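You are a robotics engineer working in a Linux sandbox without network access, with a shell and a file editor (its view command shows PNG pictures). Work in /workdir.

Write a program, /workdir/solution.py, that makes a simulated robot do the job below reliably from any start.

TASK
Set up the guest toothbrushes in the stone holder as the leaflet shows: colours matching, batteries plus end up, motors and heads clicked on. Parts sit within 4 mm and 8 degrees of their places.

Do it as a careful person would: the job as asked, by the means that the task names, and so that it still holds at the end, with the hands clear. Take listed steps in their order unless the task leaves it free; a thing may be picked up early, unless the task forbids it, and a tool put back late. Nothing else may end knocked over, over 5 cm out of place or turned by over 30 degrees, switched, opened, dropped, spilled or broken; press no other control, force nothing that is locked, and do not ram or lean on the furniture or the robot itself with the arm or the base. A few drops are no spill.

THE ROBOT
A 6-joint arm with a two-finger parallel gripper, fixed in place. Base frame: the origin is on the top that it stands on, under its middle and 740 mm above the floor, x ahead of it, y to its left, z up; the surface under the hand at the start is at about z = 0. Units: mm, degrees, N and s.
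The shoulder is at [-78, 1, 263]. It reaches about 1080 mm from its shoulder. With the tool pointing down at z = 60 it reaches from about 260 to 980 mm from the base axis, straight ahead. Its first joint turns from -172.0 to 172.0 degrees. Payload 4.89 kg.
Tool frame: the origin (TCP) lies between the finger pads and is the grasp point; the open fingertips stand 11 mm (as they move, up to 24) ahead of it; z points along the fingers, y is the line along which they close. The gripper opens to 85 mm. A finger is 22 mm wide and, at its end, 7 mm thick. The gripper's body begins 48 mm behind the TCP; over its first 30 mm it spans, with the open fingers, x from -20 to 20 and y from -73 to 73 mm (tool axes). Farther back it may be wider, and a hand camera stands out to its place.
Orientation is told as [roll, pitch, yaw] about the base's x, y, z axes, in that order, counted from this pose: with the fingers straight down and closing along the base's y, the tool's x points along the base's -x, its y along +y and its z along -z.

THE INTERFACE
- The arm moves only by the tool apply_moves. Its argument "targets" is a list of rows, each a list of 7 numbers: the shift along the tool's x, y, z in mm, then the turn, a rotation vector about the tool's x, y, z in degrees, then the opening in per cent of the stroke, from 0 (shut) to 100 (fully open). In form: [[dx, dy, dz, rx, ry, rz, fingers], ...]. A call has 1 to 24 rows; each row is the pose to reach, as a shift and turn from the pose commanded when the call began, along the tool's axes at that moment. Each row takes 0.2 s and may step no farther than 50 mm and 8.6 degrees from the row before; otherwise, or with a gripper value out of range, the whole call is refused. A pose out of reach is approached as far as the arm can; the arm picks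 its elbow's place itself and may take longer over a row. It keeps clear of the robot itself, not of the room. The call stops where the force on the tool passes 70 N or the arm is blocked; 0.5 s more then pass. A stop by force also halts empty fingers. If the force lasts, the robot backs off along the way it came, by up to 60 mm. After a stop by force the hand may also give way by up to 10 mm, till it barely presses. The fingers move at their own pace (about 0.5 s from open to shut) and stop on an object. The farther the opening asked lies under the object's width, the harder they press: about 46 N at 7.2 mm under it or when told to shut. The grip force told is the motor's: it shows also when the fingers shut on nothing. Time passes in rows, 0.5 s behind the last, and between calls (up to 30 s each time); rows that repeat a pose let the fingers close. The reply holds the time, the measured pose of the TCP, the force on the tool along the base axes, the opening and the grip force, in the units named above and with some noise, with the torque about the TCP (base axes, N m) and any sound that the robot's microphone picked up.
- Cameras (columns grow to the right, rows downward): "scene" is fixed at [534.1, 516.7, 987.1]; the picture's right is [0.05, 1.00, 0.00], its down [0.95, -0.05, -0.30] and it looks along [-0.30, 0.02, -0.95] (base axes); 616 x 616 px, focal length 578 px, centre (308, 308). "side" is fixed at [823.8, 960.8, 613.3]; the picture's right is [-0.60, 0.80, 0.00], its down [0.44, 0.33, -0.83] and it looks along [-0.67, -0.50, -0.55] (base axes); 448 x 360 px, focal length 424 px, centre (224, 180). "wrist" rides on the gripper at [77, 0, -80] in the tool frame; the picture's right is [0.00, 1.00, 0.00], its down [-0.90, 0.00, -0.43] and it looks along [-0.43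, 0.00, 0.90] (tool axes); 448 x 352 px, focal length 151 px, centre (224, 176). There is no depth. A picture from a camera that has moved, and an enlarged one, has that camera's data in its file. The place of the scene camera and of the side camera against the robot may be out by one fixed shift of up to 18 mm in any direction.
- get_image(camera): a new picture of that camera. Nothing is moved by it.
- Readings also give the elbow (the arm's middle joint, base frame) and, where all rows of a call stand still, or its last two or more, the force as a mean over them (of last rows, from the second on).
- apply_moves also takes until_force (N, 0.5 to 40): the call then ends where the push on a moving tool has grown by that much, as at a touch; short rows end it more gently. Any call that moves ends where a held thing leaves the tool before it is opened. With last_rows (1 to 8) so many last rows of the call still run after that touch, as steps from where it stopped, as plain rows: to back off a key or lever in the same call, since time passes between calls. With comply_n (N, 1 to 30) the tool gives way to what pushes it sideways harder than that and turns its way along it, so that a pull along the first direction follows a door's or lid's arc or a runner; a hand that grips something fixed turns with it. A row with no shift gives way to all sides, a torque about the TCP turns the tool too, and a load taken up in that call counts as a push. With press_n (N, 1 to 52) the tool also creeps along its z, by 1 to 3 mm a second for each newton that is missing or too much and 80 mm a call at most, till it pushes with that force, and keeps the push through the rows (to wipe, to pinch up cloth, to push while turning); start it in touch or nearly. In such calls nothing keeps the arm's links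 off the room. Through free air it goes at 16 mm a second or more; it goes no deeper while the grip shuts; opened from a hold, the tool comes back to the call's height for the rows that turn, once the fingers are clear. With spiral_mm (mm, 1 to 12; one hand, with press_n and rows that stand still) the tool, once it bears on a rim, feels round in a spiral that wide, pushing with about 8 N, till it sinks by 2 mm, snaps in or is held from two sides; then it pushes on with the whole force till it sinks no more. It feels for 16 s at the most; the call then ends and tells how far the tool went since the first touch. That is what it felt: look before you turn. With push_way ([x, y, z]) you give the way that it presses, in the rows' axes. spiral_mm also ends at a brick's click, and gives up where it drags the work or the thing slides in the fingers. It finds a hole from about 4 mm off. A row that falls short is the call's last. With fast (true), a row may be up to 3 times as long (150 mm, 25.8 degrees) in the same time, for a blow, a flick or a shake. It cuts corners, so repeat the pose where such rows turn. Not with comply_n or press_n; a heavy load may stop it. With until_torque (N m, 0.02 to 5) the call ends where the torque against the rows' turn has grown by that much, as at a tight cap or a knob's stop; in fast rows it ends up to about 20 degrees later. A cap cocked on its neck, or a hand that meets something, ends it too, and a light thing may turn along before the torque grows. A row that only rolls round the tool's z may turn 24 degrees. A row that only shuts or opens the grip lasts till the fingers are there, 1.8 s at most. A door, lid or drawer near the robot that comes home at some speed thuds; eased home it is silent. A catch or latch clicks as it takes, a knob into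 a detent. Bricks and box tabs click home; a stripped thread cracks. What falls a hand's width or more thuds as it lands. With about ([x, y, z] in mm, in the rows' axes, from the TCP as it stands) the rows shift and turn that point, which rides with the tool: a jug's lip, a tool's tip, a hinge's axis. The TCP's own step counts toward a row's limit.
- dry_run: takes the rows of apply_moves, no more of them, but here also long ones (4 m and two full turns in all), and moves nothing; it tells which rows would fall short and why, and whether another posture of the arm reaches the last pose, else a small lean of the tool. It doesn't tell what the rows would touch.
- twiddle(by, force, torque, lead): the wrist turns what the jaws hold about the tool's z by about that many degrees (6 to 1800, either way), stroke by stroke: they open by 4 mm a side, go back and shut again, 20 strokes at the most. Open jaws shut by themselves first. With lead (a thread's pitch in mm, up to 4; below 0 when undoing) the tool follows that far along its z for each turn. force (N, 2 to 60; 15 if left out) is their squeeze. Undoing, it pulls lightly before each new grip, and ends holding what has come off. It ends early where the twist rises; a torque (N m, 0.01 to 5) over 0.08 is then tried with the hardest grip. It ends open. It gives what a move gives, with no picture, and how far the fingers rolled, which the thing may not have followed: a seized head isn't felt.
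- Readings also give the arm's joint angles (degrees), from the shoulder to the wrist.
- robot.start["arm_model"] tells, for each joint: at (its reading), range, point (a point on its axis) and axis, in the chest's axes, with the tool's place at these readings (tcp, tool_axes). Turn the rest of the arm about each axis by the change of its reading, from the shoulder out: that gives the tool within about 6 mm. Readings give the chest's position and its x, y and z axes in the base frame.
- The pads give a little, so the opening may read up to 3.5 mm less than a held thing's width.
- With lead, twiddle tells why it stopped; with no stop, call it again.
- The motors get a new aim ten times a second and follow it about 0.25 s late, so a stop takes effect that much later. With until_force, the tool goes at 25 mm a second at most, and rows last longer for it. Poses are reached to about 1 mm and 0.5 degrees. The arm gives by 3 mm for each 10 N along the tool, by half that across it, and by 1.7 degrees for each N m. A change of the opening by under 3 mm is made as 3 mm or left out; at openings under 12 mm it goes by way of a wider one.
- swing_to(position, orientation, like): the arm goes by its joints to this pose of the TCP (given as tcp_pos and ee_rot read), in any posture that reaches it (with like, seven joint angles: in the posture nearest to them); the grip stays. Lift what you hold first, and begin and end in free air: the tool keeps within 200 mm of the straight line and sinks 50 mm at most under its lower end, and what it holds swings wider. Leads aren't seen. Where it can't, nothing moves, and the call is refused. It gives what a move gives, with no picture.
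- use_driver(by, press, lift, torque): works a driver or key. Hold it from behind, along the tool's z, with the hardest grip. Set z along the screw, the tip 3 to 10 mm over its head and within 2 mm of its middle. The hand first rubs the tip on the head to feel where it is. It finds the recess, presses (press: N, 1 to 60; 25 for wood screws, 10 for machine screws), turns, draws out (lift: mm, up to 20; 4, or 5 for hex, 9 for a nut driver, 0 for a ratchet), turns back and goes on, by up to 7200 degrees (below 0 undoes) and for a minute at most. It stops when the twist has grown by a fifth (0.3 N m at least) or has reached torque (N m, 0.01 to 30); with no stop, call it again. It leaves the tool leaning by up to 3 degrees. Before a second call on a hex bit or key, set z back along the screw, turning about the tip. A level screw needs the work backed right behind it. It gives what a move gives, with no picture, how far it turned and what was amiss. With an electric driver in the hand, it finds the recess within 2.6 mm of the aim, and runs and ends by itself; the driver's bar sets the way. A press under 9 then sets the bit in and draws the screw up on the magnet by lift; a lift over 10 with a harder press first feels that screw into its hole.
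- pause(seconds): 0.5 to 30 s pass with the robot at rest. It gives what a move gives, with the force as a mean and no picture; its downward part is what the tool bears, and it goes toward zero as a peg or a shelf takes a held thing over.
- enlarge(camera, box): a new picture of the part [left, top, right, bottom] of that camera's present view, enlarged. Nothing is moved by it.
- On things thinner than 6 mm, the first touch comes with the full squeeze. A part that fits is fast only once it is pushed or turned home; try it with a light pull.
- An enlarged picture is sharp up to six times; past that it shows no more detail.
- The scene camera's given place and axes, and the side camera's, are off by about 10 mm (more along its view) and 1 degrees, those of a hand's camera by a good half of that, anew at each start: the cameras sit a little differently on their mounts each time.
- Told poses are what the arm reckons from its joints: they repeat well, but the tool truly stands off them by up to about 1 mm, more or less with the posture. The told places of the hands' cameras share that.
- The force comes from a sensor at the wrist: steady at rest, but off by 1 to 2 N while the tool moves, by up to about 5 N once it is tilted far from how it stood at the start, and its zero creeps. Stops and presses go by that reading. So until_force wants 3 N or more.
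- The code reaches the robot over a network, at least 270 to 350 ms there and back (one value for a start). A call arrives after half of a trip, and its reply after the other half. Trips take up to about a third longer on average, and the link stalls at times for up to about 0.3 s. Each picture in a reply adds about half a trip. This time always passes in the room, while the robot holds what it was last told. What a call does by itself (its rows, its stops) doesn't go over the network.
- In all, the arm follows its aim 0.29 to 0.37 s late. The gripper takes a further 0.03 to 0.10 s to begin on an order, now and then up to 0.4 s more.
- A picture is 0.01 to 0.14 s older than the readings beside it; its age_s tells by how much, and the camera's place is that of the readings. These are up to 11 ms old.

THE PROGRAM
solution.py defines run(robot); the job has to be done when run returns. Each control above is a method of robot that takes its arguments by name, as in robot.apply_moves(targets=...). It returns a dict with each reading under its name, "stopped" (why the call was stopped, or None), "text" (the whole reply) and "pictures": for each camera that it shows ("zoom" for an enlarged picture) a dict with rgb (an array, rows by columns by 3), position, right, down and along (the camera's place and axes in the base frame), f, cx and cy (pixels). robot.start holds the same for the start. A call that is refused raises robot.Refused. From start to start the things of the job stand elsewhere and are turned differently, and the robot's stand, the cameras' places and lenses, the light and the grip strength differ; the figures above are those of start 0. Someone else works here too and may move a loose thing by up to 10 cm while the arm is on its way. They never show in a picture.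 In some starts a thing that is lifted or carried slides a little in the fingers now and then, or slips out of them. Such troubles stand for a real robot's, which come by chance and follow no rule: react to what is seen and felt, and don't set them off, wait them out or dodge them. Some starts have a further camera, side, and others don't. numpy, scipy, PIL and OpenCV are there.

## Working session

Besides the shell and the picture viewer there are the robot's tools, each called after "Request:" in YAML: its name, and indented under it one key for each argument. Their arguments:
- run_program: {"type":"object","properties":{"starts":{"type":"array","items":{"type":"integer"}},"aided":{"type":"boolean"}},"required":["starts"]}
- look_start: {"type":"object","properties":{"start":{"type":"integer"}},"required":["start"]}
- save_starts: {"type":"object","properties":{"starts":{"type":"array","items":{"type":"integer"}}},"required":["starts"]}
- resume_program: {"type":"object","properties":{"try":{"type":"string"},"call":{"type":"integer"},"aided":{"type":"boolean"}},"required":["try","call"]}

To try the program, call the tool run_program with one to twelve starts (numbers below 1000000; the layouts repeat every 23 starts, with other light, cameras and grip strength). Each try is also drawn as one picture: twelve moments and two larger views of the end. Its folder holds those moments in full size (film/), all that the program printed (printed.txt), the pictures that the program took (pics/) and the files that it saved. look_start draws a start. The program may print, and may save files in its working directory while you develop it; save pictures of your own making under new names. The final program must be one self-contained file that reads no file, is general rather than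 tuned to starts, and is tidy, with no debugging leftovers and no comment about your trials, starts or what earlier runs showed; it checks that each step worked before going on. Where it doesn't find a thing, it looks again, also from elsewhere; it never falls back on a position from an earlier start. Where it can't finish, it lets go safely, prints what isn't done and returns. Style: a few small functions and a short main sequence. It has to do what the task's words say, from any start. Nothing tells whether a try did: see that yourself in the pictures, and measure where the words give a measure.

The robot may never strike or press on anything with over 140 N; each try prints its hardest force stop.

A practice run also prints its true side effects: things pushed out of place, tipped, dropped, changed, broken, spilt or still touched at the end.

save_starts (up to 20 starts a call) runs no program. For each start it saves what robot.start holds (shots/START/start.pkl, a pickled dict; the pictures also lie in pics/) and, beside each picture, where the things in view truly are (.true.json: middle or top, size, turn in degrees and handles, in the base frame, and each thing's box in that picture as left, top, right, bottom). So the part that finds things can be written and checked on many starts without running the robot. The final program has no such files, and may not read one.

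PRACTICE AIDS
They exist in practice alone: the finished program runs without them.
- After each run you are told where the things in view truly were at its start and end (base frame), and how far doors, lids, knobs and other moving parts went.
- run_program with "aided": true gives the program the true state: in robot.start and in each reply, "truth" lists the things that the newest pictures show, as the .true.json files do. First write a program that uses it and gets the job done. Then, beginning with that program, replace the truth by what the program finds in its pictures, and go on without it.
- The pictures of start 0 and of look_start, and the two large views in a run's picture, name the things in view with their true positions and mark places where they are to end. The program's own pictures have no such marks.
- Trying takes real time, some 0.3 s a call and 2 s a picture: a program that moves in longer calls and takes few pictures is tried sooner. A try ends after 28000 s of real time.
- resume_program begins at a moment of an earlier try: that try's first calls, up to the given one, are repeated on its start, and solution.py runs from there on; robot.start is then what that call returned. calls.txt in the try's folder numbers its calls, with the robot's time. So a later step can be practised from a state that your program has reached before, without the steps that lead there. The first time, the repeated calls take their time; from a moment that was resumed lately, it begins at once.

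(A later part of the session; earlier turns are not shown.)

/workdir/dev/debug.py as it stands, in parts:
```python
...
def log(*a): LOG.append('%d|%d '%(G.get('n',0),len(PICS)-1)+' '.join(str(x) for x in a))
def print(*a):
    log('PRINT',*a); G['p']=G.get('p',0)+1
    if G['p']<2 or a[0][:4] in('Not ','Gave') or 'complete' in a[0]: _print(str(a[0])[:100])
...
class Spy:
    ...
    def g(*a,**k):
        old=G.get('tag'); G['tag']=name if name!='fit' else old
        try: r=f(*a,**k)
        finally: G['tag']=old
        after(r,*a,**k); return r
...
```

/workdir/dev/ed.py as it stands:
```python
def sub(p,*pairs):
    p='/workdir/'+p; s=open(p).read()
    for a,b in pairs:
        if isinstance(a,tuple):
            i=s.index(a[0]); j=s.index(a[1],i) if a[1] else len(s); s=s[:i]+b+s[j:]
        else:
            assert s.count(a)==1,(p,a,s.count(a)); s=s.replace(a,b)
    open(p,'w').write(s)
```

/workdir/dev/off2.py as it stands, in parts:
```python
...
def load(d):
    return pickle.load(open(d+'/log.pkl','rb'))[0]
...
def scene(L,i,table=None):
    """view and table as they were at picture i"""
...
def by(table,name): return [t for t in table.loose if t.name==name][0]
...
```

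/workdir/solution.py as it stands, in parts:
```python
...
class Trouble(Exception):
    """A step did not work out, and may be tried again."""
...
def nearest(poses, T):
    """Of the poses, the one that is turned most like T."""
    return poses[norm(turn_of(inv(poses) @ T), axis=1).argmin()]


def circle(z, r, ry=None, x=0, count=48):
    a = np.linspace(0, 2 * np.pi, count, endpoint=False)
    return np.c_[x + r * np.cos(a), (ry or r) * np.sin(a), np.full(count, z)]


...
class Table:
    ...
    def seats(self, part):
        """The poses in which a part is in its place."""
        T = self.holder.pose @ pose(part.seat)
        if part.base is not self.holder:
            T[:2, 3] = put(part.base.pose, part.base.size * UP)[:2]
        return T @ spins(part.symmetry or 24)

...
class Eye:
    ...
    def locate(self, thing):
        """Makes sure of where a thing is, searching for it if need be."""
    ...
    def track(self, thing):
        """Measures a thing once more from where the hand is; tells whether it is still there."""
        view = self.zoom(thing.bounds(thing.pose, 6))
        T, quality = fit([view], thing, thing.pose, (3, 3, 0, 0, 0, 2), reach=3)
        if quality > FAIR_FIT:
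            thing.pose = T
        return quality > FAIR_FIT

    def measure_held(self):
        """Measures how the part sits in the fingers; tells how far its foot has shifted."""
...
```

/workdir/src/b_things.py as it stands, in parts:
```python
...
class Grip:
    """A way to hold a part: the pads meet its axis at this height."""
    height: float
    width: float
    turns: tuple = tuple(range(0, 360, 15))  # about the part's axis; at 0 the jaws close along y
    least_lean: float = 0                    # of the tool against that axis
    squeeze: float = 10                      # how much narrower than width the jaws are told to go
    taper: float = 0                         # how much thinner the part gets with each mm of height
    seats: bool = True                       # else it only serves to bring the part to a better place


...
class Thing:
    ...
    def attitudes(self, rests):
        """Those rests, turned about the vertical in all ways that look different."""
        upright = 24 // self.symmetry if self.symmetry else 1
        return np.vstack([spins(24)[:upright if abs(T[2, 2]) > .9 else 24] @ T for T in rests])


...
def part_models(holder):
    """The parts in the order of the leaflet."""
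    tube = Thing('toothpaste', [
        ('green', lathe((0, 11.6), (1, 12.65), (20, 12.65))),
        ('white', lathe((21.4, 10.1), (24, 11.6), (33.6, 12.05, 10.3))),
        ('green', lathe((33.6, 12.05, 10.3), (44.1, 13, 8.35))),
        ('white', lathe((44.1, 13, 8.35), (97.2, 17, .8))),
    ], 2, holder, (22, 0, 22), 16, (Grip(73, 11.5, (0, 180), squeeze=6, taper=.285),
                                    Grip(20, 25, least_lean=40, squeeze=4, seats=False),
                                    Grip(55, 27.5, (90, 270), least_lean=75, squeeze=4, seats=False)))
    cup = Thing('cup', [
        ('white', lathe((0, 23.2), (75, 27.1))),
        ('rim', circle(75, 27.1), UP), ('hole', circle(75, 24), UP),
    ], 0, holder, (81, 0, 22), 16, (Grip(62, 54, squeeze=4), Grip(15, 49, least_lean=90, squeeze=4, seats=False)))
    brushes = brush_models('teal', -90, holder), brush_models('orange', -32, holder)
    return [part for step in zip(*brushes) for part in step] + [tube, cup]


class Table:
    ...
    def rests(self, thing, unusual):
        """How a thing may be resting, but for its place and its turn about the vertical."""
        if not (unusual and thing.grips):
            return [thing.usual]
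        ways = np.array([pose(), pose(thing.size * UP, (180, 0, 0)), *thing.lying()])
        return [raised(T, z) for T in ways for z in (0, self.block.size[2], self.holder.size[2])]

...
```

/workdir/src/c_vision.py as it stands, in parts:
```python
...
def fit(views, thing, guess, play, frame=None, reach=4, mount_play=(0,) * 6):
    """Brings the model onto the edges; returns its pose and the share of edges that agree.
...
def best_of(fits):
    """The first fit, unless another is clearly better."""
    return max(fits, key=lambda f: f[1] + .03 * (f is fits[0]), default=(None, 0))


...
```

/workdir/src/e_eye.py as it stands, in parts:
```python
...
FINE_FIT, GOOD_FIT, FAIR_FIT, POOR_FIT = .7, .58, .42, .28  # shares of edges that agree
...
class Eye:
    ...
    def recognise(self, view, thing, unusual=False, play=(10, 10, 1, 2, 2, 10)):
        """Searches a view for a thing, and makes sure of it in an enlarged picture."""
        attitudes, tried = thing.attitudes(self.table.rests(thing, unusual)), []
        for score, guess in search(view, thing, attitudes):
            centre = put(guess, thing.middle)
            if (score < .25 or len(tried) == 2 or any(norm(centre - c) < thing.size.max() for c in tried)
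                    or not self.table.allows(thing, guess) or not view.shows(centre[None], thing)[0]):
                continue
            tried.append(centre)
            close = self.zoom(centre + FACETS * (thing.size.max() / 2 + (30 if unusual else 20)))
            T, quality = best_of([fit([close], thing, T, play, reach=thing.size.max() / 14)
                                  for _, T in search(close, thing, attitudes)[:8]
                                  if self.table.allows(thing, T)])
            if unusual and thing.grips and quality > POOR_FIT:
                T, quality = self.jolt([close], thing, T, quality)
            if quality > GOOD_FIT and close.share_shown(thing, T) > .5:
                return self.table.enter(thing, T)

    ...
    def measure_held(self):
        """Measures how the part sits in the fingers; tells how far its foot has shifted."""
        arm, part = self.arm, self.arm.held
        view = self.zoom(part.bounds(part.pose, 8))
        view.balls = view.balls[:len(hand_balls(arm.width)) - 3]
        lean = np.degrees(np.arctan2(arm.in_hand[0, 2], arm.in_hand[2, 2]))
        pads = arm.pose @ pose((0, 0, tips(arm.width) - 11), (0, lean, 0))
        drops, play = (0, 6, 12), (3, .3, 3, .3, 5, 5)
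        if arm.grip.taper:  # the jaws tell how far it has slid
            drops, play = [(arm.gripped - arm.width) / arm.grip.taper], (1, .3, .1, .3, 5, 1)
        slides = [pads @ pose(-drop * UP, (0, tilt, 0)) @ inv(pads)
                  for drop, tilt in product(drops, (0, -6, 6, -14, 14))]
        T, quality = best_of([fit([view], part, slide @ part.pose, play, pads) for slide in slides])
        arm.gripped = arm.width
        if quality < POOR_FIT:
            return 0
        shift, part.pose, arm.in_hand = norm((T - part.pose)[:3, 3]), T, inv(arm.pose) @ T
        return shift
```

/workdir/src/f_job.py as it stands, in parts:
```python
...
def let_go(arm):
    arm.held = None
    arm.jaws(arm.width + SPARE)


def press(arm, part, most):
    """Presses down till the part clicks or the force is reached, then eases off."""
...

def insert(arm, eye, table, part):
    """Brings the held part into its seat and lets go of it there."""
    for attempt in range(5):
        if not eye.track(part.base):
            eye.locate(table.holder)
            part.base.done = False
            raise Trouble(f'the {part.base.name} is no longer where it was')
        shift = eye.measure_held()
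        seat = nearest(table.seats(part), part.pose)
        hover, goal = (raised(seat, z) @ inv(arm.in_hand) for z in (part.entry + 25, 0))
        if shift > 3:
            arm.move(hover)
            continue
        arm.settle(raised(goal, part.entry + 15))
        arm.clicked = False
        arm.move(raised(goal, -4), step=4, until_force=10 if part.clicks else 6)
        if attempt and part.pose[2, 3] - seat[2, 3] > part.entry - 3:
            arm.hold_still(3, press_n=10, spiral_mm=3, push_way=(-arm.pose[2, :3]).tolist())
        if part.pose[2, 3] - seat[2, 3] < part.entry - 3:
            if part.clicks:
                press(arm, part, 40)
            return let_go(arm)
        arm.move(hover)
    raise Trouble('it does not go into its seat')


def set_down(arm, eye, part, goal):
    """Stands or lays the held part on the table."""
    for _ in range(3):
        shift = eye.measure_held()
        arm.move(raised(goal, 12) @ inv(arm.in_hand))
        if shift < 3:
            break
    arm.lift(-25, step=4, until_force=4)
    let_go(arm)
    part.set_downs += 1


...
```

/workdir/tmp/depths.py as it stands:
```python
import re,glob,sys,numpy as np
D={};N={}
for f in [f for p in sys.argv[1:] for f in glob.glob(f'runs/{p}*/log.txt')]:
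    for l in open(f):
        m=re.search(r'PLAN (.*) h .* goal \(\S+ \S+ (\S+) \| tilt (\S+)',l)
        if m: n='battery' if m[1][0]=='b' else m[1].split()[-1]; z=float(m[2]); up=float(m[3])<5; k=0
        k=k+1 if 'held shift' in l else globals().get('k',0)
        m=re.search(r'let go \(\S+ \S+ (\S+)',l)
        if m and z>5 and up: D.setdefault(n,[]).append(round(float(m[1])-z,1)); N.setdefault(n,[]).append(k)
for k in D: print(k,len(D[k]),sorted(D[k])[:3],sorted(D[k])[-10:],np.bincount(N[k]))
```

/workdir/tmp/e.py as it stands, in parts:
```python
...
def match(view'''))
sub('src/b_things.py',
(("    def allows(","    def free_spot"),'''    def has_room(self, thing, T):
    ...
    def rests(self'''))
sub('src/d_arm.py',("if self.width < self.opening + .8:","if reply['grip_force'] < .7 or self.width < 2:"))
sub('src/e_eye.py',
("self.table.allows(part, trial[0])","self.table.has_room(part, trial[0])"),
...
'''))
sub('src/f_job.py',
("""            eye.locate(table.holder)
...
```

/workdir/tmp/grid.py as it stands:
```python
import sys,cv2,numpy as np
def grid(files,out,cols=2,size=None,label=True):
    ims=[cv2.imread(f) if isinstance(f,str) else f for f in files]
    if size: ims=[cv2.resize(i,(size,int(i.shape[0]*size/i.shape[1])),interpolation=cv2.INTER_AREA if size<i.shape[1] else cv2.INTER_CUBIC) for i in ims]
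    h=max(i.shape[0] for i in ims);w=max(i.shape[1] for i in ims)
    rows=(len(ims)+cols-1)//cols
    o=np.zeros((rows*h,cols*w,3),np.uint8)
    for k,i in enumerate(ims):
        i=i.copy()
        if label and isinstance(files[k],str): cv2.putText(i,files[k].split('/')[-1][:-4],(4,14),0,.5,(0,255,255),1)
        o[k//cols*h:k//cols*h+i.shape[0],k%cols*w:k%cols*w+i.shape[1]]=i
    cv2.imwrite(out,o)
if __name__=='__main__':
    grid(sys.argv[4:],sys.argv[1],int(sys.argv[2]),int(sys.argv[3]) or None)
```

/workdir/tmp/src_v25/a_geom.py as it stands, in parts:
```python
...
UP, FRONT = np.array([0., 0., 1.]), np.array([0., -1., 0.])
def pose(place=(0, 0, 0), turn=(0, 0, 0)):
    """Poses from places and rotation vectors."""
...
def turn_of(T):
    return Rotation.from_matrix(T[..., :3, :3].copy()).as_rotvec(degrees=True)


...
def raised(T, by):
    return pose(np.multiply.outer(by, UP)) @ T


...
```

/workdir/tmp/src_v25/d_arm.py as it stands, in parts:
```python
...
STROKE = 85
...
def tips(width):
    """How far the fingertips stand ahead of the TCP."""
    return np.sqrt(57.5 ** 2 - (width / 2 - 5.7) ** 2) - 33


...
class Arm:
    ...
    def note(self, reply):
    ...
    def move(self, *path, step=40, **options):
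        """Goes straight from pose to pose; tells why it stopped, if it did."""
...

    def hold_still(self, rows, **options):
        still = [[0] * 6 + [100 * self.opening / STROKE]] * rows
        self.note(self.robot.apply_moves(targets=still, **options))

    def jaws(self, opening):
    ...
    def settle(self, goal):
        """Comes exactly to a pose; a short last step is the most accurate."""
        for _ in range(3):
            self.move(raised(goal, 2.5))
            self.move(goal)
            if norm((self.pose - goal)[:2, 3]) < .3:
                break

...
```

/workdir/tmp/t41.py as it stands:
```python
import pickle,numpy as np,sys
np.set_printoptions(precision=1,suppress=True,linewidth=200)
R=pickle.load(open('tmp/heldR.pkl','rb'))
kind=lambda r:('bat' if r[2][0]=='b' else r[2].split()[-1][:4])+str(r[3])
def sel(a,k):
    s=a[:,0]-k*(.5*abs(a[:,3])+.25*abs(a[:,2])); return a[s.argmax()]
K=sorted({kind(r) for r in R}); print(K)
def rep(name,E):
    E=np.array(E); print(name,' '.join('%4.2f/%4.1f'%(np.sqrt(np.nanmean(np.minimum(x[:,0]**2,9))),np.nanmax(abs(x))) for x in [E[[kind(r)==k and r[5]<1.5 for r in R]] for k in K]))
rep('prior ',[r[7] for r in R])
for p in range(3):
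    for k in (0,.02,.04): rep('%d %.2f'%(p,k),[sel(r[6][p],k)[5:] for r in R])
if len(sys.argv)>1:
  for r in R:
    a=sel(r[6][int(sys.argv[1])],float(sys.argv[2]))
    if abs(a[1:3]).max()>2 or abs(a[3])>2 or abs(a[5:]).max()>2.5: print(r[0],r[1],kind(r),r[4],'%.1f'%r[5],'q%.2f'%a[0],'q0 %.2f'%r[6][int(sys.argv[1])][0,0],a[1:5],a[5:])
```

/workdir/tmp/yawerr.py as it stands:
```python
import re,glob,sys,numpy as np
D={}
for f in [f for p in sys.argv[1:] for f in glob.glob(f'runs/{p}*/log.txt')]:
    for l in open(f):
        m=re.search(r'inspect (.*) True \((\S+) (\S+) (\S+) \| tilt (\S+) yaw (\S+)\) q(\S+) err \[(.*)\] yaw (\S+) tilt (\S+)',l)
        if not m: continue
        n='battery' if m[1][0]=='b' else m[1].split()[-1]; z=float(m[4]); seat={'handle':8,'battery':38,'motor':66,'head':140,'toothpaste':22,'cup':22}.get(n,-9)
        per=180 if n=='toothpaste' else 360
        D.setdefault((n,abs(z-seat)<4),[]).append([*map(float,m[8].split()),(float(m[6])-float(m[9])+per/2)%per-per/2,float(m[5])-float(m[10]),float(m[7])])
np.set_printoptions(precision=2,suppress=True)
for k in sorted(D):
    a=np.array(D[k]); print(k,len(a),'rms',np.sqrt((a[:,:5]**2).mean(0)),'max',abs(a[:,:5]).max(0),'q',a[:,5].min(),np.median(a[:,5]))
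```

View /workdir/tmp/a.png

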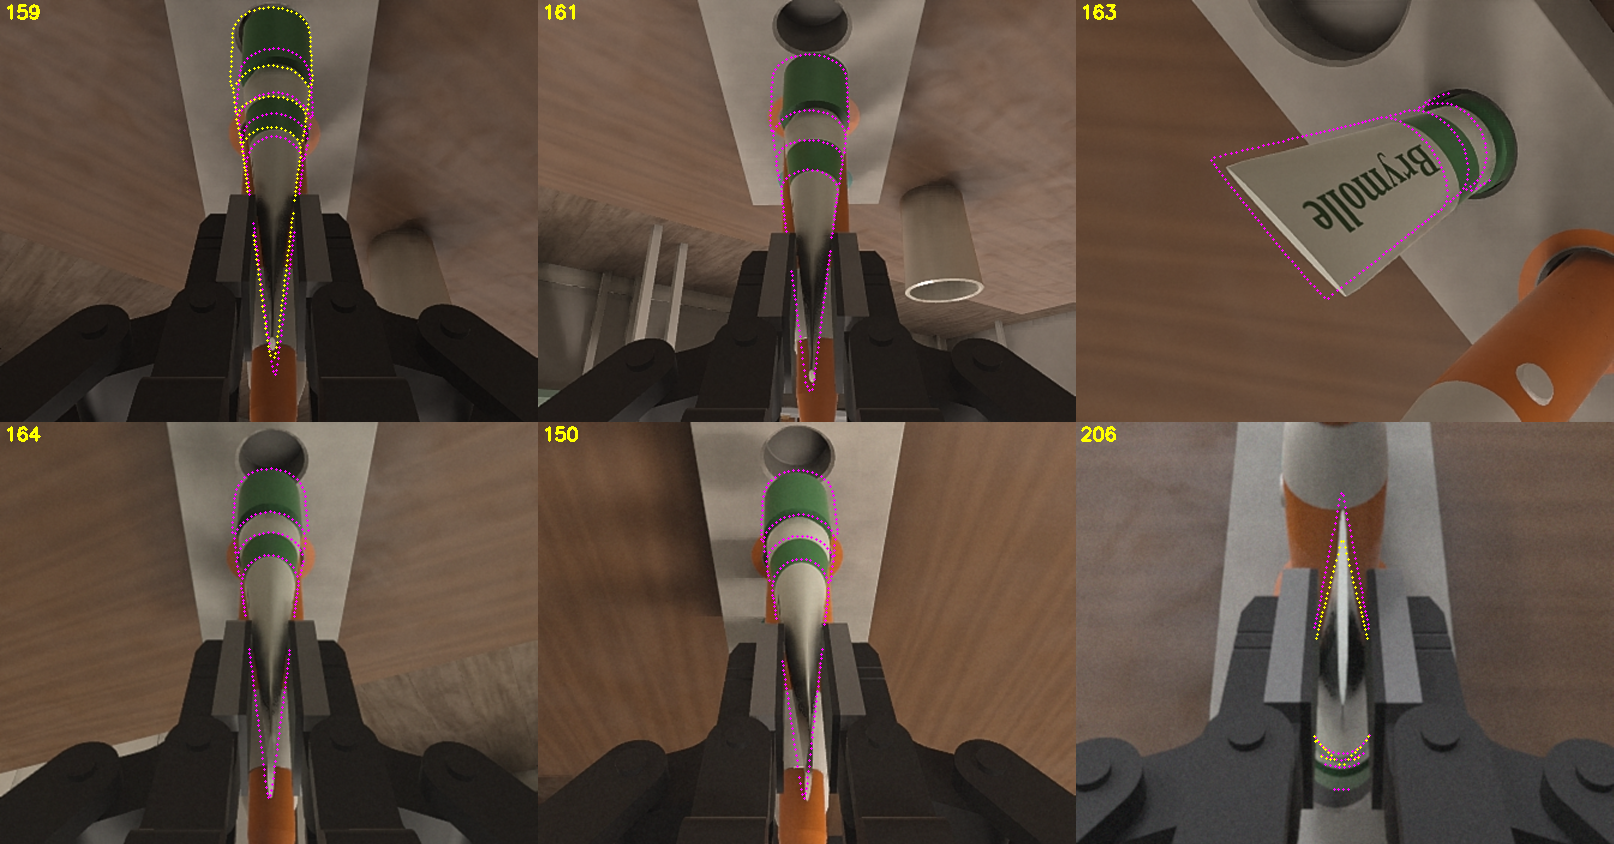

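```bash
cd /workdir && cat > tmp/t42.py <<'E'
exec(open('dev/off2.py').read())
D=[x for x in pickle.load(open('tmp/held.pkl','rb')) if x[2] in('toothpaste',)]
for x in D:
    d,i,name,h,ln,w,shift,l=x
    view,tb=scene([l],0); part=by(tb,name); tool=l['tool']; ih=inv(tool)@part.pose; grip=[g for g in part.grips if g.height==h][0]
    view.things=[tb.holder]
    lean = np.degrees(np.arctan2(ih[0, 2], ih[2, 2]))
    pads = tool @ pose((0, 0, tips(l['width']) - 11), (0, lean, 0))
    drop=(w-l['width'])/grip.taper if grip.taper else 0
    o=[]
    for s in (1,.9,.85,.8,.75):
        S=np.diag((1,s,1,1))
        F=[fit([view], part, pads @ pose(-drop * UP, (0, tilt, 0)) @ inv(pads) @ part.pose@S, (.5,.3,.1,.3,1,1), pads) for tilt in (0,-6,6,-14,14)]
        T,q=max(F,key=lambda f:f[1]); T=T@inv(S); o.append('%.2f %4.1f'%(q,turn_of(inv(pads)@T@inv(part.pose)@pads)[1]))
    print(d[5:],h,ln,w,' | '.join(o))
E
python3 tmp/t42.py | awk 'NR%2==0 || /108/ || / 20 [0-9]+ 2/'; sed -i 's/    s=a\[:,0\]-k.*/    s=a[:,0]-k*(.75*np.minimum(abs(a[:,3]),5)+.3*abs(a[:,2])); return a[s.argmax()]/' tmp/t41.py && python3 tmp/t41.py | sed -n '1,2p;6,8p'
```

```text
020_start12 73 20 11.3 0.46  1.0 | 0.73 -0.2 | 0.73 -0.0 | 0.61  0.0 | 0.51 -0.0
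020_start19 73 20 10.8 0.51 -0.3 | 0.73 -0.2 | 0.74 -0.1 | 0.59 -0.2 | 0.52 -0.3
020_start2 73 30 11.2 0.50 -0.7 | 0.48 -0.7 | 0.50 -0.7 | 0.52 -0.6 | 0.50 -6.1
020_start22 73 10 10.4 0.47  1.3 | 0.78  0.1 | 0.75  0.2 | 0.56  0.3 | 0.51  0.1
020_start4 73 20 10.8 0.49  0.0 | 0.76  0.1 | 0.74  0.4 | 0.56  0.6 | 0.47  0.5
023_start1 20 50 23.6 0.72 -0.2 | 0.64 -0.8 | 0.59 -0.9 | 0.60 -0.4 | 0.63 -0.2
023_start1 73 20 11.2 0.52  1.6 | 0.65  0.1 | 0.59  0.0 | 0.57 -0.1 | 0.46 -2.0
023_start11 73 60 11.2 0.51  0.3 | 0.56  4.6 | 0.60  0.4 | 0.64  0.5 | 0.68  0.4
023_start14 20 90 23.4 0.73 -0.2 | 0.70  0.1 | 0.61  0.3 | 0.56  0.4 | 0.52  0.4
023_start14 20 50 23.4 0.45  6.0 | 0.43 -6.7 | 0.42 -14.3 | 0.43 -14.3 | 0.44 -6.2
023_start15 73 20 10.4 0.44 -0.4 | 0.65 -0.2 | 0.71 -0.0 | 0.58  0.1 | 0.47  0.1
023_start8 20 60 23.2 0.65  0.3 | 0.60 -0.4 | 0.56 -0.7 | 0.51 -0.7 | 0.51 -0.4
023_start9 73 20 10.9 0.49 -0.2 | 0.73  0.0 | 0.76  0.2 | 0.61  0.3 | 0.53  0.3
025_start101 73 20 10.9 0.48  1.8 | 0.65  0.1 | 0.70  0.2 | 0.58  0.2 | 0.55  0.1
025_start103 73 20 11.1 0.50 -0.0 | 0.74  0.2 | 0.74  0.3 | 0.61  0.5 | 0.52  0.6
025_start105 73 20 11.2 0.54  0.9 | 0.72  0.6 | 0.65 -0.5 | 0.61 -0.6 | 0.53 -0.6
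025_start107 73 20 10.8 0.53 -0.2 | 0.68 -0.1 | 0.77  0.1 | 0.63  0.3 | 0.51  0.3
025_start108 73 20 11.2 0.40 14.1 | 0.55 15.0 | 0.66 15.5 | 0.51 15.3 | 0.43 15.0
025_start109 73 20 11.2 0.51  0.1 | 0.70  0.1 | 0.68  0.3 | 0.55  0.3 | 0.50  0.3
025_start111 73 20 10.9 0.43 -0.2 | 0.71 -0.1 | 0.75  0.1 | 0.58  0.2 | 0.49  0.1
['bat45', 'bat6', 'cup62', 'hand47', 'head17', 'head63', 'moto20', 'moto45', 'moto85', 'toot20', 'toot73']
prior  0.56/ 4.3 0.06/ 1.2 0.58/12.9 0.50/ 1.9 0.41/ 1.4 0.60/ 2.3 0.71/ 3.8 0.73/ 2.7 0.47/ 1.3 0.61/ 1.2 0.62/ 5.4
1 0.00 0.92/13.2 0.38/ 0.4 0.62/ 5.7 0.41/ 2.7 0.45/ 1.1 0.58/ 2.0 0.69/ 4.7 0.61/ 1.4 0.04/ 0.8 0.94/ 5.8 0.73/ 2.3
1 0.02 0.72/13.2 0.38/ 0.4 0.50/12.8 0.41/ 1.4 0.43/ 1.1 0.57/ 1.8 0.51/ 1.8 0.60/ 1.4 0.04/ 0.8 0.86/ 2.9 0.73/ 2.3
1 0.04 0.72/13.2 0.38/ 0.4 0.50/12.8 0.41/ 1.4 0.43/ 0.9 0.56/ 1.8 0.51/ 1.8 0.60/ 1.4 0.04/ 0.8 0.86/ 2.9 0.69/ 2.2
```

```bash
cd /workdir && python3 - <<'E'
import sys; sys.path.insert(0,'dev')
from ed import sub
sub('src/e_eye.py',
(("        drops, play = (0, 6, 12), (3, .3, 3, .3, 5, 5)",None),
'''        drops, play = (0, 6, 12, 20), (.5, .3, 3, .3, 1, 5)
        if arm.grip.taper:  # the jaws tell how far it has slid
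            drops, play = [(arm.gripped - arm.width) / arm.grip.taper], (.5, .3, .1, .3, 1, 1)
        arm.gripped, squashed, fits = arm.width, np.diag((1, arm.grip.squash, 1, 1)), []
        for drop, tilt in product(drops, (0, -6, 6, -14, 14)):
            slid = pads @ pose(-drop * UP, (0, tilt, 0)) @ inv(pads) @ part.pose
            T, quality = fit([view], part, slid @ squashed, play, pads)
            fits.append((T @ inv(squashed), quality - abs(tilt) / 100 - drop / 200))
        T, quality = best_of(fits)
        if quality < POOR_FIT:
            return 0
        shift, part.pose, arm.in_hand = norm((T - part.pose)[:3, 3]), T, inv(arm.pose) @ T
        return shift


'''))
sub('src/b_things.py',
("    seats: bool = True ","    squash: float = 1                        # the share of its thickness that it keeps in the grip\n    seats: bool = True "),
("squeeze=6, taper=.285)","squeeze=6, taper=.285, squash=.87)"))
sub('src/f_job.py',
("if attempt and part.pose[2, 3] - seat[2, 3] > part.entry - 3:","if attempt and part.pose[2, 3] > well_in:"),
("        if part.pose[2, 3] - seat[2, 3] < part.entry - 3:","        if part.pose[2, 3] < well_in:"),
("        arm.clicked = False\n        arm.move(raised(goal, -4)","        arm.clicked, well_in = False, seat[2, 3] + .7 * part.entry\n        arm.move(raised(goal, -4)"))
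E
sed -n 92,104p runs/025_start100/log.txt | cut -c1-200; echo; sed -n 64,80p runs/025_start107/log.txt | cut -c1-200; python3 - <<'E'
import pickle,glob
for d in glob.glob('/workdir/runs/02[35]_*'):
  P,C=pickle.load(open(d+'/log.pkl','rb'))
  if d.endswith('t7'): continue
  for i,c in enumerate(C):
    if 'press_n' in c[1]: print(d[-12:],i,[round(x,2) for x in c[1]['push_way']],C[i-1][2]['tcp_pos'],c[2]['tcp_pos'],round(c[2]['time_s']-C[i-1][2]['time_s'],1),c[2]['gripper_width'],{k:str(v)[:100] for k,v in c[2].items() if k not in C[0][2] or k=='stopped'})
E
```

```text
314|121  held shift 0.6 [27.3  0.1 48.5] [-47.4   0.3 -32.2] 14.0 [64, 41, 45] 66 
319|121  stop stopped in row 6: touch pos None [301.7, 388.7, 125.5] [1.8, 1.7, 0.9] 14.0
320|121  stop stopped in row 3: it sank and bears again, or is held from two sides; the commanded pose i None [308.3, 389.3, 98.0] [1.5, 2.3, 2.6] 13.7
320|121  let go (336.5 386.2 50.1 | tilt 4.4 yaw -3.3) [1.5, 2.3, 2.6]
329|123 inspect battery for the orange handle True (326.1 387.0 37.8 | tilt 1.3 yaw -2.7) q0.80 
337|125 inspect teal motor True (203.7 260.6 14.4 | tilt 90.9 yaw 147.9) q0.86 
339|126 PLAN teal motor h 20 lean 40 room 20.0 20.0 goal (100.0 640.0 0.0 | tilt 0.0 yaw -165.0)
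345|127  track teal motor (203.4 260.5 14.4 | tilt 90.9 yaw 148.0) q0.88 
347|128  track teal motor (203.4 260.6 14.4 | tilt 90.9 yaw 148.2) q0.73 
355|128  took 27.9 35.5 [-7.1 -0.1 33.8] [ 36.8   0.1 -43.9]
359|128  stop stopped in row 16: the held thing left the tool; the commanded pose is now the measured on None [115.7, 643.6, 91.8] [1.0, 0.7, -1.8] 17.6
359|128 PRINT The teal motor: it slipped out of the fingers.
364|130 recognise teal motor (88.9 572.8 14.4 | tilt 90.4 yaw 143.4) 0.86 

231|72  stop stopped in row 3: it sank and bears again, or is held from two sides; the commanded pose i None [435.1, 580.8, 107.7] [-2.9, -1.7, -1.6] 13.6
231|72  let go (412.5 592.9 63.1 | tilt 1.0 yaw 151.3) [-2.9, -1.7, -1.6]
240|74 inspect battery for the teal handle True (410.0 594.3 38.0 | tilt 0.2 yaw 152.8) q0.78 
246|76 inspect battery for the orange handle True (319.7 767.1 0.0 | tilt 0.0 yaw -2.7) q0.85 
248|77 PLAN battery for the orange handle h 45 lean 0 room 20.0 20.0 goal (359.5 622.6 38.0 | tilt 0.0 yaw -28.5)
252|78  track battery for the orange handle (319.6 767.2 0.0 | tilt 0.0 yaw -2.7) q0.79 
254|79  track battery for the orange handle (319.9 767.4 0.0 | tilt 0.0 yaw -2.7) q0.80 
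262|79  took 14.0 43.3 [-0.4  0.3 58.2] [ -0.1  -0.4 -57.3]
266|81  track orange handle (358.5 621.9 7.8 | tilt 1.1 yaw -11.3) q0.69 
267|82  held shift 5.2 [-2.6  0.6 62.9] [ -3.3  -0.4 -57.2] 14.0 [53, 51, 32] 53 
269|83  track orange handle (358.4 621.7 7.8 | tilt 1.1 yaw -11.3) q0.72 
270|84  held shift 1.0 [-2.5  0.5 64. ] [ -3.9  -0.4 -57.2] 14.0 [54, 48, 26] 54 
277|84  let go (360.6 623.0 36.6 | tilt 0.1 yaw -28.4) [-0.3, 0.5, 3.6]
286|86 inspect battery for the orange handle True (360.2 622.4 37.8 | tilt 1.9 yaw -30.1) q0.77 
293|88 inspect teal motor True (170.6 386.5 14.3 | tilt 91.0 yaw -51.4) q0.86 
295|89 PLAN teal motor h 20 lean 50 room 20.0 20.0 goal (220.0 420.0 0.0 | tilt 0.0 yaw -45.0)
300|90  track teal motor (171.0 386.7 14.3 | tilt 91.0 yaw -51.7) q0.78 
025_start108 628 [0.6, -0.01, 0.8] [303.2, 621.8, 121.3] [301.5, 620.7, 108.1] 18.4 10.9 {'stopped': 'None', 'mean force': '[-1.99, -3.56, 5.52]', 'the tool went since the first touch': '[-1.6, -0.8, 0.2]'}
s/023_start8 307 [-0.59, -0.0, 0.81] [336.2, 350.1, 132.9] [335.5, 351.5, 95.7] 14.9 13.5 {'stopped': 'stopped in row 3: it sank and bears again, or is held from two sides; the commanded pose is now the ', 'mean force': '[0.27, -0.98, 6.65]', 'the tool went since the first touch': '[-1.0, 1.2, -36.9]', 'stopped in row 3': 'it sank and bears again, or is held from two sides; the commanded pose is now the measured one'}
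s/023_start8 355 [0.24, -0.01, 0.97] [315.9, 388.4, 134.6] [313.8, 389.6, 133.6] 17.5 13.5 {'stopped': 'None', 'mean force': '[-1.11, 0.42, 7.25]', 'the tool went since the first touch': '[-2.0, 0.8, -0.7]'}
025_start107 230 [0.99, 0.0, 0.14] [432.3, 582.2, 119.9] [435.1, 580.8, 107.7] 6.6 13.6 {'stopped': 'stopped in row 3: it sank and bears again, or is held from two sides; the commanded pose is now the ', 'mean force': '[-1.44, -3.12, 4.95]', 'the tool went since the first touch': '[2.4, -1.4, -11.7]', 'stopped in row 3': 'it sank and bears again, or is held from two sides; the commanded pose is now the measured one'}
/023_start11 853 [-0.79, 0.0, 0.61] [154.5, 371.2, 122.3] [152.7, 372.1, 122.1] 17.6 10.4 {'stopped': 'None', 'mean force': '[2.19, -0.28, 6.19]', 'the tool went since the first touch': '[-1.8, 0.9, -0.3]'}
025_start100 307 [0.78, 0.0, 0.62] [300.8, 389.4, 128.5] [298.2, 388.1, 127.2] 17.5 14.0 {'stopped': 'None', 'mean force': '[2.09, 1.35, 8.1]', 'the tool went since the first touch': '[-2.1, -1.1, -1.0]'}
025_start100 319 [0.83, -0.01, 0.56] [301.7, 388.7, 125.5] [308.3, 389.3, 98.0] 18.1 13.7 {'stopped': 'stopped in row 3: it sank and bears again, or is held from two sides; the commanded pose is now the ', 'mean force': '[2.47, 1.26, 6.82]', 'the tool went since the first touch': '[6.6, 0.7, -27.4]', 'stopped in row 3': 'it sank and bears again, or is held from two sides; the commanded pose is now the measured one'}
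/023_start19 410 [0.74, -0.0, 0.67] [196.3, 425.0, 130.0] [196.8, 422.9, 128.7] 17.5 13.6 {'stopped': 'None', 'mean force': '[-1.21, 1.21, 8.97]', 'the tool went since the first touch': '[0.5, -2.0, -1.2]'}
/023_start19 417 [0.77, -0.01, 0.63] [196.7, 423.5, 127.8] [197.7, 425.3, 125.8] 17.6 13.6 {'stopped': 'None', 'mean force': '[-0.99, 0.96, 9.0]', 'the tool went since the first touch': '[0.7, 1.8, -1.8]'}
/023_start19 427 [0.81, 0.0, 0.58] [198.8, 424.0, 125.5] [198.9, 422.6, 124.4] 17.5 13.6 {'stopped': 'None', 'mean force': '[-0.47, 1.08, 9.18]', 'the tool went since the first touch': '[-0.1, -1.7, -0.8]'}
```

```bash
cd /workdir && python3 - <<'E'
import sys; sys.path.insert(0,'dev')
from ed import sub
sub('src/f_job.py',
(("def insert(arm, eye, table, part):","def set_down("),
'''def lower_in(arm, part, seat, scatter):
    """Lowers the held part, also that far to each side if it meets the rim; tells whether it went in."""
    for aside in (np.zeros(3), *circle(0, scatter, count=6)):
        goal = pose(aside) @ seat @ inv(arm.in_hand)
        arm.settle(raised(goal, part.entry + 15))
        arm.clicked = False
        arm.move(raised(goal, -4), step=4, until_force=10 if part.clicks else 6)
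        if part.pose[2, 3] < seat[2, 3] + .7 * part.entry:
            return True
    return False


def insert(arm, eye, table, part):
    """Brings the held part into its seat and lets go of it there."""
    for scatter in (1.2, 1.4, 2.2, 1.2, 2.6):
        if not eye.track(part.base):
            eye.locate(table.holder)
            part.base.done = False
            raise Trouble(f'the {part.base.name} is no longer where it was')
        shift = eye.measure_held()
        seat = nearest(table.seats(part), part.pose)
        if shift < 3 and lower_in(arm, part, seat, scatter):
            if part.clicks:
                press(arm, part, 40)
            return let_go(arm)
        arm.move(raised(seat, part.entry + 25) @ inv(arm.in_hand))
    raise Trouble('it does not go into its seat')


'''))
sub('src/d_arm.py',("""    def hold_still(self, rows, **options):
        still = [[0] * 6 + [100 * self.opening / STROKE]] * rows
        self.note(self.robot.apply_moves(targets=still, **options))
""","""    def hold_still(self, rows):
        self.note(self.robot.apply_moves(targets=[[0] * 6 + [100 * self.opening / STROKE]] * rows))
"""))
E
cat > dev/misaim.py <<'E'

# ---- fault injection: misses the seat
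_lower=lower_in; MISS={}
def lower_in(arm,part,seat,scatter):
    rng=G.setdefault('rng2',np.random.default_rng(int(abs(arm.robot.start['pictures']['wrist']['rgb'].sum()))))
    a=rng.uniform(0,6.28); off=MISS.setdefault(part.name,rng.uniform(1.2,2.2)*np.array([np.cos(a),np.sin(a),0]))
    n=G['n']; r=_lower(arm,part,pose(off)@seat,scatter); log('MISAIM',part.name,'%.1f'%norm(off),r,sum('until_force' in c[1] for c in CALLS[n:]))
    return r
E
dev/build.sh; cat dev/misaim.py >> solution.py
```

```text
1494 solution.py
```

Request:
run_program:
  starts: [0,5,14,15]
  aided: true

```text
start 0: the program ran to its end; ended at 1158 s after 720 calls; force stops 0; side effects: none; picture: runs/026_start0/film.png
truly, at the start (base frame, mm): stone holder middle [216.0, 516.0, 19.0], turned 83.0 degrees; brush handle middle [162.0, 319.0, 34.0], turned -5.0 degrees; battery middle [75.0, 515.0, 25.0], turned 2.0 degrees; brush handle middle [84.0, 162.0, 34.0], turned -30.0 degrees; battery middle [249.0, 854.0, 25.0], turned 68.0 degrees; travel toothpaste middle [76.0, 830.0, 49.0], turned 73.0 degrees; rinsing cup middle [365.0, 505.0, 38.0], turned -90.0 degrees; brush motor middle [94.0, 591.0, 14.0], turned 92.0 degrees; brush head middle [154.0, 818.0, 58.0], turned 82.0 degrees; brush motor middle [115.0, 339.0, 14.0], turned -91.0 degrees; brush head middle [161.0, 864.0, 58.0], turned 82.0 degrees; leaflet middle [-73.0, 513.0, 133.0], turned 84.0 degrees; peg block middle [149.0, 796.0, 16.0], turned 82.0 degrees
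truly, at the end (base frame, mm): stone holder middle [216.0, 516.0, 19.0], turned 83.0 degrees; brush handle middle [206.0, 427.0, 42.0], turned -10.0 degrees; battery middle [206.0, 427.0, 63.0], turned -27.0 degrees; brush handle middle [213.0, 484.0, 42.0], turned 41.0 degrees; battery middle [213.0, 484.0, 63.0], turned 43.0 degrees; travel toothpaste middle [219.0, 539.0, 71.0], turned -97.0 degrees; rinsing cup middle [227.0, 597.0, 60.0], turned -67.0 degrees; brush motor middle [206.0, 427.0, 111.0], turned 83.0 degrees; brush head middle [208.0, 427.0, 178.0], turned 84.0 degrees; brush motor middle [213.0, 484.0, 111.0], turned 86.0 degrees; brush head middle [216.0, 484.0, 178.0], turned 84.0 degrees; peg block middle [149.0, 796.0, 16.0], turned 82.0 degrees; leaflet middle [-73.0, 513.0, 133.0], turned 84.0 degrees
The set is complete.

start 5: the program ran to its end; ended at 1048 s after 714 calls; force stops 0; side effects: none; picture: runs/026_start5/film.png
truly, at the start (base frame, mm): stone holder middle [234.0, 533.0, 19.0], turned 9.0 degrees; brush handle middle [260.0, 169.0, 34.0], turned -136.0 degrees; battery middle [203.0, 680.0, 25.0], turned -138.0 degrees; brush handle middle [213.0, 364.0, 34.0], turned -23.0 degrees; battery middle [53.0, 642.0, 25.0], turned 42.0 degrees; travel toothpaste middle [269.0, 873.0, 49.0], turned -162.0 degrees; rinsing cup middle [42.0, 770.0, 38.0], turned 72.0 degrees; brush motor middle [271.0, 253.0, 14.0], turned -31.0 degrees; brush head middle [143.0, 827.0, 58.0], turned 87.0 degrees; brush motor middle [-14.0, 313.0, 14.0], turned -31.0 degrees; brush head middle [146.0, 872.0, 58.0], turned 87.0 degrees
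truly, at the end (base frame, mm): stone holder middle [234.0, 533.0, 19.0], turned 9.0 degrees; brush handle middle [145.0, 520.0, 42.0], turned -129.0 degrees; battery middle [145.0, 519.0, 63.0], turned -126.0 degrees; brush handle middle [202.0, 529.0, 42.0], turned -13.0 degrees; battery middle [203.0, 529.0, 63.0], turned 22.0 degrees; travel toothpaste middle [255.0, 537.0, 71.0], turned 9.0 degrees; rinsing cup middle [313.0, 545.0, 60.0], turned 68.0 degrees; brush motor middle [145.0, 520.0, 111.0], turned 9.0 degrees; brush head middle [146.0, 517.0, 178.0], turned 8.0 degrees; brush motor middle [202.0, 529.0, 111.0], turned 8.0 degrees; brush head middle [202.0, 526.0, 178.0], turned 9.0 degrees; peg block middle [140.0, 804.0, 16.0], turned 87.0 degrees
The set is complete.

start 14: the program ran to its end; ended at 1093 s after 740 calls; force stops 0; side effects: none; picture: runs/026_start14/film.png
truly, at the start (base frame, mm): stone holder middle [144.0, 506.0, 19.0], turned -5.0 degrees; brush handle middle [178.0, 242.0, 34.0], turned -130.0 degrees; battery middle [-2.0, 618.0, 25.0], turned -70.0 degrees; brush handle middle [108.0, 277.0, 34.0], turned -79.0 degrees; battery middle [308.0, 537.0, 25.0], turned 36.0 degrees; travel toothpaste middle [16.0, 707.0, 49.0], turned 110.0 degrees; rinsing cup middle [301.0, 853.0, 38.0], turned -88.0 degrees; brush motor middle [217.0, 74.0, 14.0], turned -87.0 degrees; brush head middle [113.0, 698.0, 58.0], turned 72.0 degrees; brush motor middle [64.0, 375.0, 14.0], turned -129.0 degrees; brush head middle [128.0, 741.0, 58.0], turned 72.0 degrees; leaflet middle [-142.0, 476.0, 133.0], turned 92.0 degrees
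truly, at the end (base frame, mm): stone holder middle [144.0, 506.0, 19.0], turned -5.0 degrees; brush handle middle [55.0, 514.0, 42.0], turned -119.0 degrees; battery middle [112.0, 508.0, 63.0], turned -70.0 degrees; brush handle middle [112.0, 509.0, 42.0], turned -23.0 degrees; battery middle [55.0, 514.0, 63.0], turned 43.0 degrees; travel toothpaste middle [166.0, 504.0, 71.0], turned 176.0 degrees; rinsing cup middle [226.0, 498.0, 60.0], turned -96.0 degrees; brush motor middle [55.0, 514.0, 111.0], turned -6.0 degrees; brush head middle [55.0, 512.0, 178.0], turned -5.0 degrees; brush motor middle [112.0, 509.0, 111.0], turned -7.0 degrees; brush head middle [112.0, 506.0, 178.0], turned -4.0 degrees; peg block middle [104.0, 677.0, 16.0], turned 72.0 degrees; leaflet middle [-142.0, 476.0, 133.0], turned 92.0 degrees
The set is complete.

start 15: the program ran to its end; ended at 1045 s after 689 calls; force stops 0; side effects: none; picture: runs/026_start15/film.png
truly, at the start (base frame, mm): stone holder middle [331.0, 637.0, 19.0], turned 151.0 degrees; brush handle middle [205.0, 501.0, 34.0], turned -73.0 degrees; battery middle [145.0, 869.0, 25.0], turned -101.0 degrees; brush handle middle [312.0, 376.0, 34.0], turned -176.0 degrees; battery middle [320.0, 768.0, 25.0], turned 99.0 degrees; travel toothpaste middle [93.0, 548.0, 49.0], turned 68.0 degrees; rinsing cup middle [3.0, 676.0, 38.0], turned 154.0 degrees; brush motor middle [199.0, 351.0, 14.0], turned -51.0 degrees; brush head middle [139.0, 760.0, 58.0], turned 104.0 degrees; brush motor middle [326.0, 214.0, 14.0], turned 89.0 degrees; brush head middle [128.0, 805.0, 58.0], turned 104.0 degrees
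truly, at the end (base frame, mm): stone holder middle [331.0, 637.0, 19.0], turned 151.0 degrees; brush handle middle [411.0, 594.0, 42.0], turned -74.0 degrees; battery middle [410.0, 595.0, 63.0], turned -163.0 degrees; brush handle middle [360.0, 622.0, 42.0], turned -172.0 degrees; battery middle [360.0, 622.0, 63.0], turned 68.0 degrees; travel toothpaste middle [312.0, 648.0, 71.0], turned -28.0 degrees; rinsing cup middle [259.0, 676.0, 60.0], turned 153.0 degrees; brush motor middle [411.0, 594.0, 111.0], turned 152.0 degrees; brush head middle [412.0, 596.0, 178.0], turned 151.0 degrees; brush motor middle [360.0, 622.0, 111.0], turned 150.0 degrees; brush head middle [361.0, 624.0, 178.0], turned 151.0 degrees; peg block middle [143.0, 737.0, 16.0], turned 104.0 degrees
The set is complete.
```

```bash
cd /workdir && grep -h MISAIM runs/026_*/log.txt | awk '{n=($3=="battery")?"battery":($3=="teal"||$3=="orange")?$4:$3; a[n]=a[n]" "$(NF-2)":"$(NF-1)$NF} END{for(k in a)print k,a[k]}'; grep -h "PRINT\|False" runs/026_*/log.txt | cut -c1-150; python3 tmp/depths.py 026; python3 tmp/yawerr.py 026; grep -c snap runs/026_*/log.txt runs/025_*/log.txt | cut -d: -f2 | xargs
```

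```text
battery  1.7:True1 1.7:True1 1.6:True1 2.2:True5 1.8:True1 2.1:True1 1.9:True3 1.4:True1
toothpaste  1.5:True1 2.1:True1 2.0:True2 1.9:True1
motor  1.9:True1 1.6:True1 2.0:True4 1.6:True3 1.2:True1 1.4:True1 1.6:True1 1.9:True1
cup  2.0:True1 1.3:True1 1.6:True1 1.4:True1
head  1.6:True1 1.8:True1 1.5:True2 2.0:True1 2.1:True1 2.0:True5 1.9:True4 1.2:True1
handle  2.0:True1 1.2:True1 1.9:True2 1.7:True1 1.8:True1 1.8:True1 1.2:True1 1.5:True1
187|77 inspect teal head False (97.3 586.7 20.2 | tilt 4.3 yaw -179.5) q0.20 err [ -59.3 -227.9   -1. ] yaw 82.0 tilt 0
190|78 inspect teal head False (97.3 586.7 20.2 | tilt 4.3 yaw -179.5) q0.19 err [ -59.3 -227.9   -1. ] yaw 82.0 tilt 0
720|205 PRINT The set is complete.
740|178 PRINT The set is complete.
689|168 PRINT The set is complete.
714|186 PRINT The set is complete.
handle 8 [-0.4, -0.4, -0.3] [-0.4, -0.4, -0.3, 0.1, 0.1, 0.2, 0.3, 0.4] [0 7 1]
battery 8 [3.3, 3.5, 3.8] [3.3, 3.5, 3.8, 4.1, 4.4, 4.7, 4.7, 4.7] [0 8]
motor 8 [-1.9, -0.3, -0.1] [-1.9, -0.3, -0.1, 0.1, 0.1, 0.2, 0.2, 0.7] [0 8]
head 8 [-0.5, -0.4, -0.3] [-0.5, -0.4, -0.3, 0.0, 0.1, 0.1, 0.1, 0.1] [0 8]
toothpaste 4 [-0.5, -0.2, -0.1] [-0.5, -0.2, -0.1, 0.0] [0 4]
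cup 4 [0.0, 0.1, 0.6] [0.0, 0.1, 0.6, 1.0] [0 3 1]
('battery', False) 9 rms [ 0.44  0.19  0.5  74.55  0.  ] max [  0.8   0.3   0.5 137.7   0. ] q 0.8 0.84
('battery', True) 8 rms [ 0.6   0.35  0.45 77.62  2.56] max [  1.2   0.6   0.7 132.1   3.6] q 0.69 0.725
('cup', False) 4 rms [  0.33   0.6    0.5  107.7    0.  ] max [  0.5   0.9   0.5 157.3   0. ] q 0.76 0.82
('cup', True) 4 rms [  0.68   0.27   0.34 105.65   0.25] max [  1.    0.4   0.4 151.1   0.4] q 0.92 0.9299999999999999
('handle', False) 8 rms [ 0.42  0.49  0.39 99.29  0.  ] max [  0.7   0.8   0.4 172.8   0. ] q 0.69 0.84
('handle', True) 8 rms [  0.45   0.45   0.49 100.45   0.54] max [  0.9   1.    0.9 175.3   0.9] q 0.8 0.815
('head', False) 9 rms [0.46 0.47 1.21 1.33 0.19] max [0.8 0.9 1.5 2.8 0.4] q 0.67 0.86
('head', True) 16 rms [0.35 0.27 0.96 0.91 0.27] max [0.8 0.6 1.4 2.  0.6] q 0.76 0.875
('motor', False) 19 rms [ 0.46  0.49  0.2  34.25  0.17] max [ 0.9  1.1  0.5 89.6  0.5] q 0.8 0.84
('motor', True) 16 rms [0.4  0.59 0.2  0.84 0.73] max [0.7 1.2 0.6 1.9 2.2] q 0.72 0.77
('toothpaste', False) 4 rms [0.45 0.29 0.4  0.4  0.  ] max [0.6 0.5 0.4 0.6 0. ] q 0.86 0.89
('toothpaste', True) 8 rms [0.56 0.45 0.4  0.49 0.15] max [1.  0.8 0.6 1.  0.2] q 0.79 0.85
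4 4 4 4 4 4 4 4 4 4 4 4 4 4 4 4
```

```bash
cd /workdir && grep -n "recognise\|review\|False\|bearings" runs/026_start0/log.txt | cut -c1-170; grep -n "review" runs/026_*/log.txt
```

```text
1:5|1 recognise holder (211.8 512.7 0.0 | tilt 0.0 yaw 83.1) 0.88 err [-4.2 -3.3  0. ] yaw 83.0 tilt 0
2:35|12 bearings (216.0 516.5 0.0 | tilt 0.0 yaw 83.5) (21.5 506.4 0.0 | tilt 0.0 yaw 83.7) [-1.7 -4.   5.1] [ 0.5  0.6 -0.1] [129. 129. 122.] q0.87
3:39|14 recognise peg block None 0.31 
4:40|15 recognise teal handle None 0.25 
5:41|16 recognise orange handle None 0.19 
6:42|17 recognise battery for the teal handle (74.2 514.5 0.0 | tilt 0.0 yaw -0.5) 0.86 err [-0.8 -0.5 -0.5] yaw 2.0 tilt 0
7:43|18 recognise teal motor (94.8 545.7 15.3 | tilt 91.1 yaw 92.7) 0.78 err [-0.9 -0.3  0.4] yaw 92.0 tilt 91
8:44|19 recognise orange motor (116.1 384.0 14.8 | tilt 90.8 yaw -90.5) 0.86 err [ 0.2 -0.   0.1] yaw -91.0 tilt 91
9:45|20 recognise teal head None 0 
10:46|21 recognise orange head None 0.42 
11:47|22 recognise cup (364.5 505.5 0.0 | tilt 0.0 yaw 1.0) 0.81 err [-0.5  0.5 -0.5] yaw -90.0 tilt 0
12:49|24 recognise peg block None 0.43 
13:50|25 recognise teal handle None 0.32 
14:51|26 recognise orange handle None 0.21 
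15:52|27 recognise battery for the orange handle (245.9 854.9 0.0 | tilt 0.0 yaw -1.1) 0.72 err [-3.1  0.9 -0.5] yaw 68.0 tilt 0
16:54|29 recognise peg block None 0.27 
17:55|30 recognise teal head None 0.23 
18:56|31 recognise orange head None 0 
19:58|33 recognise peg block None 0.57 
20:59|34 recognise teal handle None 0.3 
21:60|35 recognise orange handle None 0.21 
22:61|36 recognise toothpaste (74.4 829.9 0.0 | tilt 0.0 yaw 72.9) 0.95 err [-1.6 -0.1 -0.4] yaw 73.0 tilt 0
23:67|40 recognise peg block (147.2 796.2 0.0 | tilt 0.0 yaw 82.3) 0.83 
24:68|41 recognise teal handle (162.1 318.9 0.0 | tilt 0.0 yaw 0.0) 0.89 err [ 0.1 -0.1 -0.4] yaw -5.0 tilt 0
25:69|42 recognise teal head (97.3 586.7 20.2 | tilt 4.3 yaw -179.5) 0.58 err [ -59.3 -227.9   -1. ] yaw 82.0 tilt 0
26:70|43 recognise orange head None 0.33 
27:72|45 recognise orange head None 0.32 
28:74|47 recognise orange handle (84.1 161.5 0.0 | tilt 0.0 yaw -3.4) 0.87 err [ 0.1 -0.5 -0.4] yaw -30.0 tilt 0
29:76|49 recognise orange head None 0.39 
30:78|51 recognise orange head None 0.32 
31:80|53 recognise orange head (156.4 864.3 19.9 | tilt 0.0 yaw 81.7) 0.94 err [-2.2 -0.1 -1.1] yaw 82.0 tilt 0
63:187|77 inspect teal head False (97.3 586.7 20.2 | tilt 4.3 yaw -179.5) q0.20 err [ -59.3 -227.9   -1. ] yaw 82.0 tilt 0
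64:190|78 inspect teal head False (97.3 586.7 20.2 | tilt 4.3 yaw -179.5) q0.19 err [ -59.3 -227.9   -1. ] yaw 82.0 tilt 0
65:194|80 recognise teal head None 0.42 
66:202|83 recognise teal head None 0.42 
67:207|86 recognise teal head None 0.42 
68:209|88 recognise teal head (150.2 819.2 20.1 | tilt 0.3 yaw 82.1) 0.9 err [-1.3  0.8 -1. ] yaw 82.0 tilt 0
70:215|90 review: moved
runs/026_start0/log.txt:70:215|90 review: moved
```

```bash
cd /workdir && python3 - <<'E'
import sys; sys.path.insert(0,'dev')
from ed import sub
sub('src/e_eye.py',
("""        attitudes, tried = thing.attitudes(self.table.rests(thing, unusual)), []
""","""        attitudes, tried = thing.attitudes(self.table.rests(thing, unusual)), []
        enough = GOOD_FIT if unusual or not thing.grips else (GOOD_FIT + FINE_FIT) / 2
"""),
("if quality > GOOD_FIT and close.share_shown","if quality > enough and close.share_shown"))
E
cat > tmp/moved.py <<'E'
import pickle,glob,sys,numpy as np,json
for d in sorted(f for p in sys.argv[1:] for f in glob.glob(f'runs/{p}_*')):
    try: P,C=pickle.load(open(d+'/log.pkl','rb'))
    except Exception: continue
    s=int(d.split('start')[1])%23
    f=glob.glob(f'shots/{s}/**/*.true.json',recursive=True); T=[]
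    for g in f:
        j=json.load(open(g)); T+=j if isinstance(j,list) else j['things']
    first={}
    for l in P:
        if l['tag']=='track':
            for n,p in l['poses'].items(): first.setdefault(n,p)
            break
    H={'handle':34,'battery':25,'motor':45,'head':38,'toothpaste':49,'cup':38,'holder':19}
    o=[]
    for n,p in first.items():
        k='battery' if n[0]=='b' else n.split()[-1]
        if k in H:
            c=p[:3,3]+p[:3,2]*H[k]; e=min(np.linalg.norm(np.array(t.get('centre',t.get('middle')))-c) for t in T if t['name'].split()[-1]==k)
            if e>8: o.append((n,round(e)))
    print(d,o)
E
python3 tmp/moved.py 019 020 023 025 026 | grep -v "\[\]"
```

```text
runs/026_start0 [('teal head', 238)]
```

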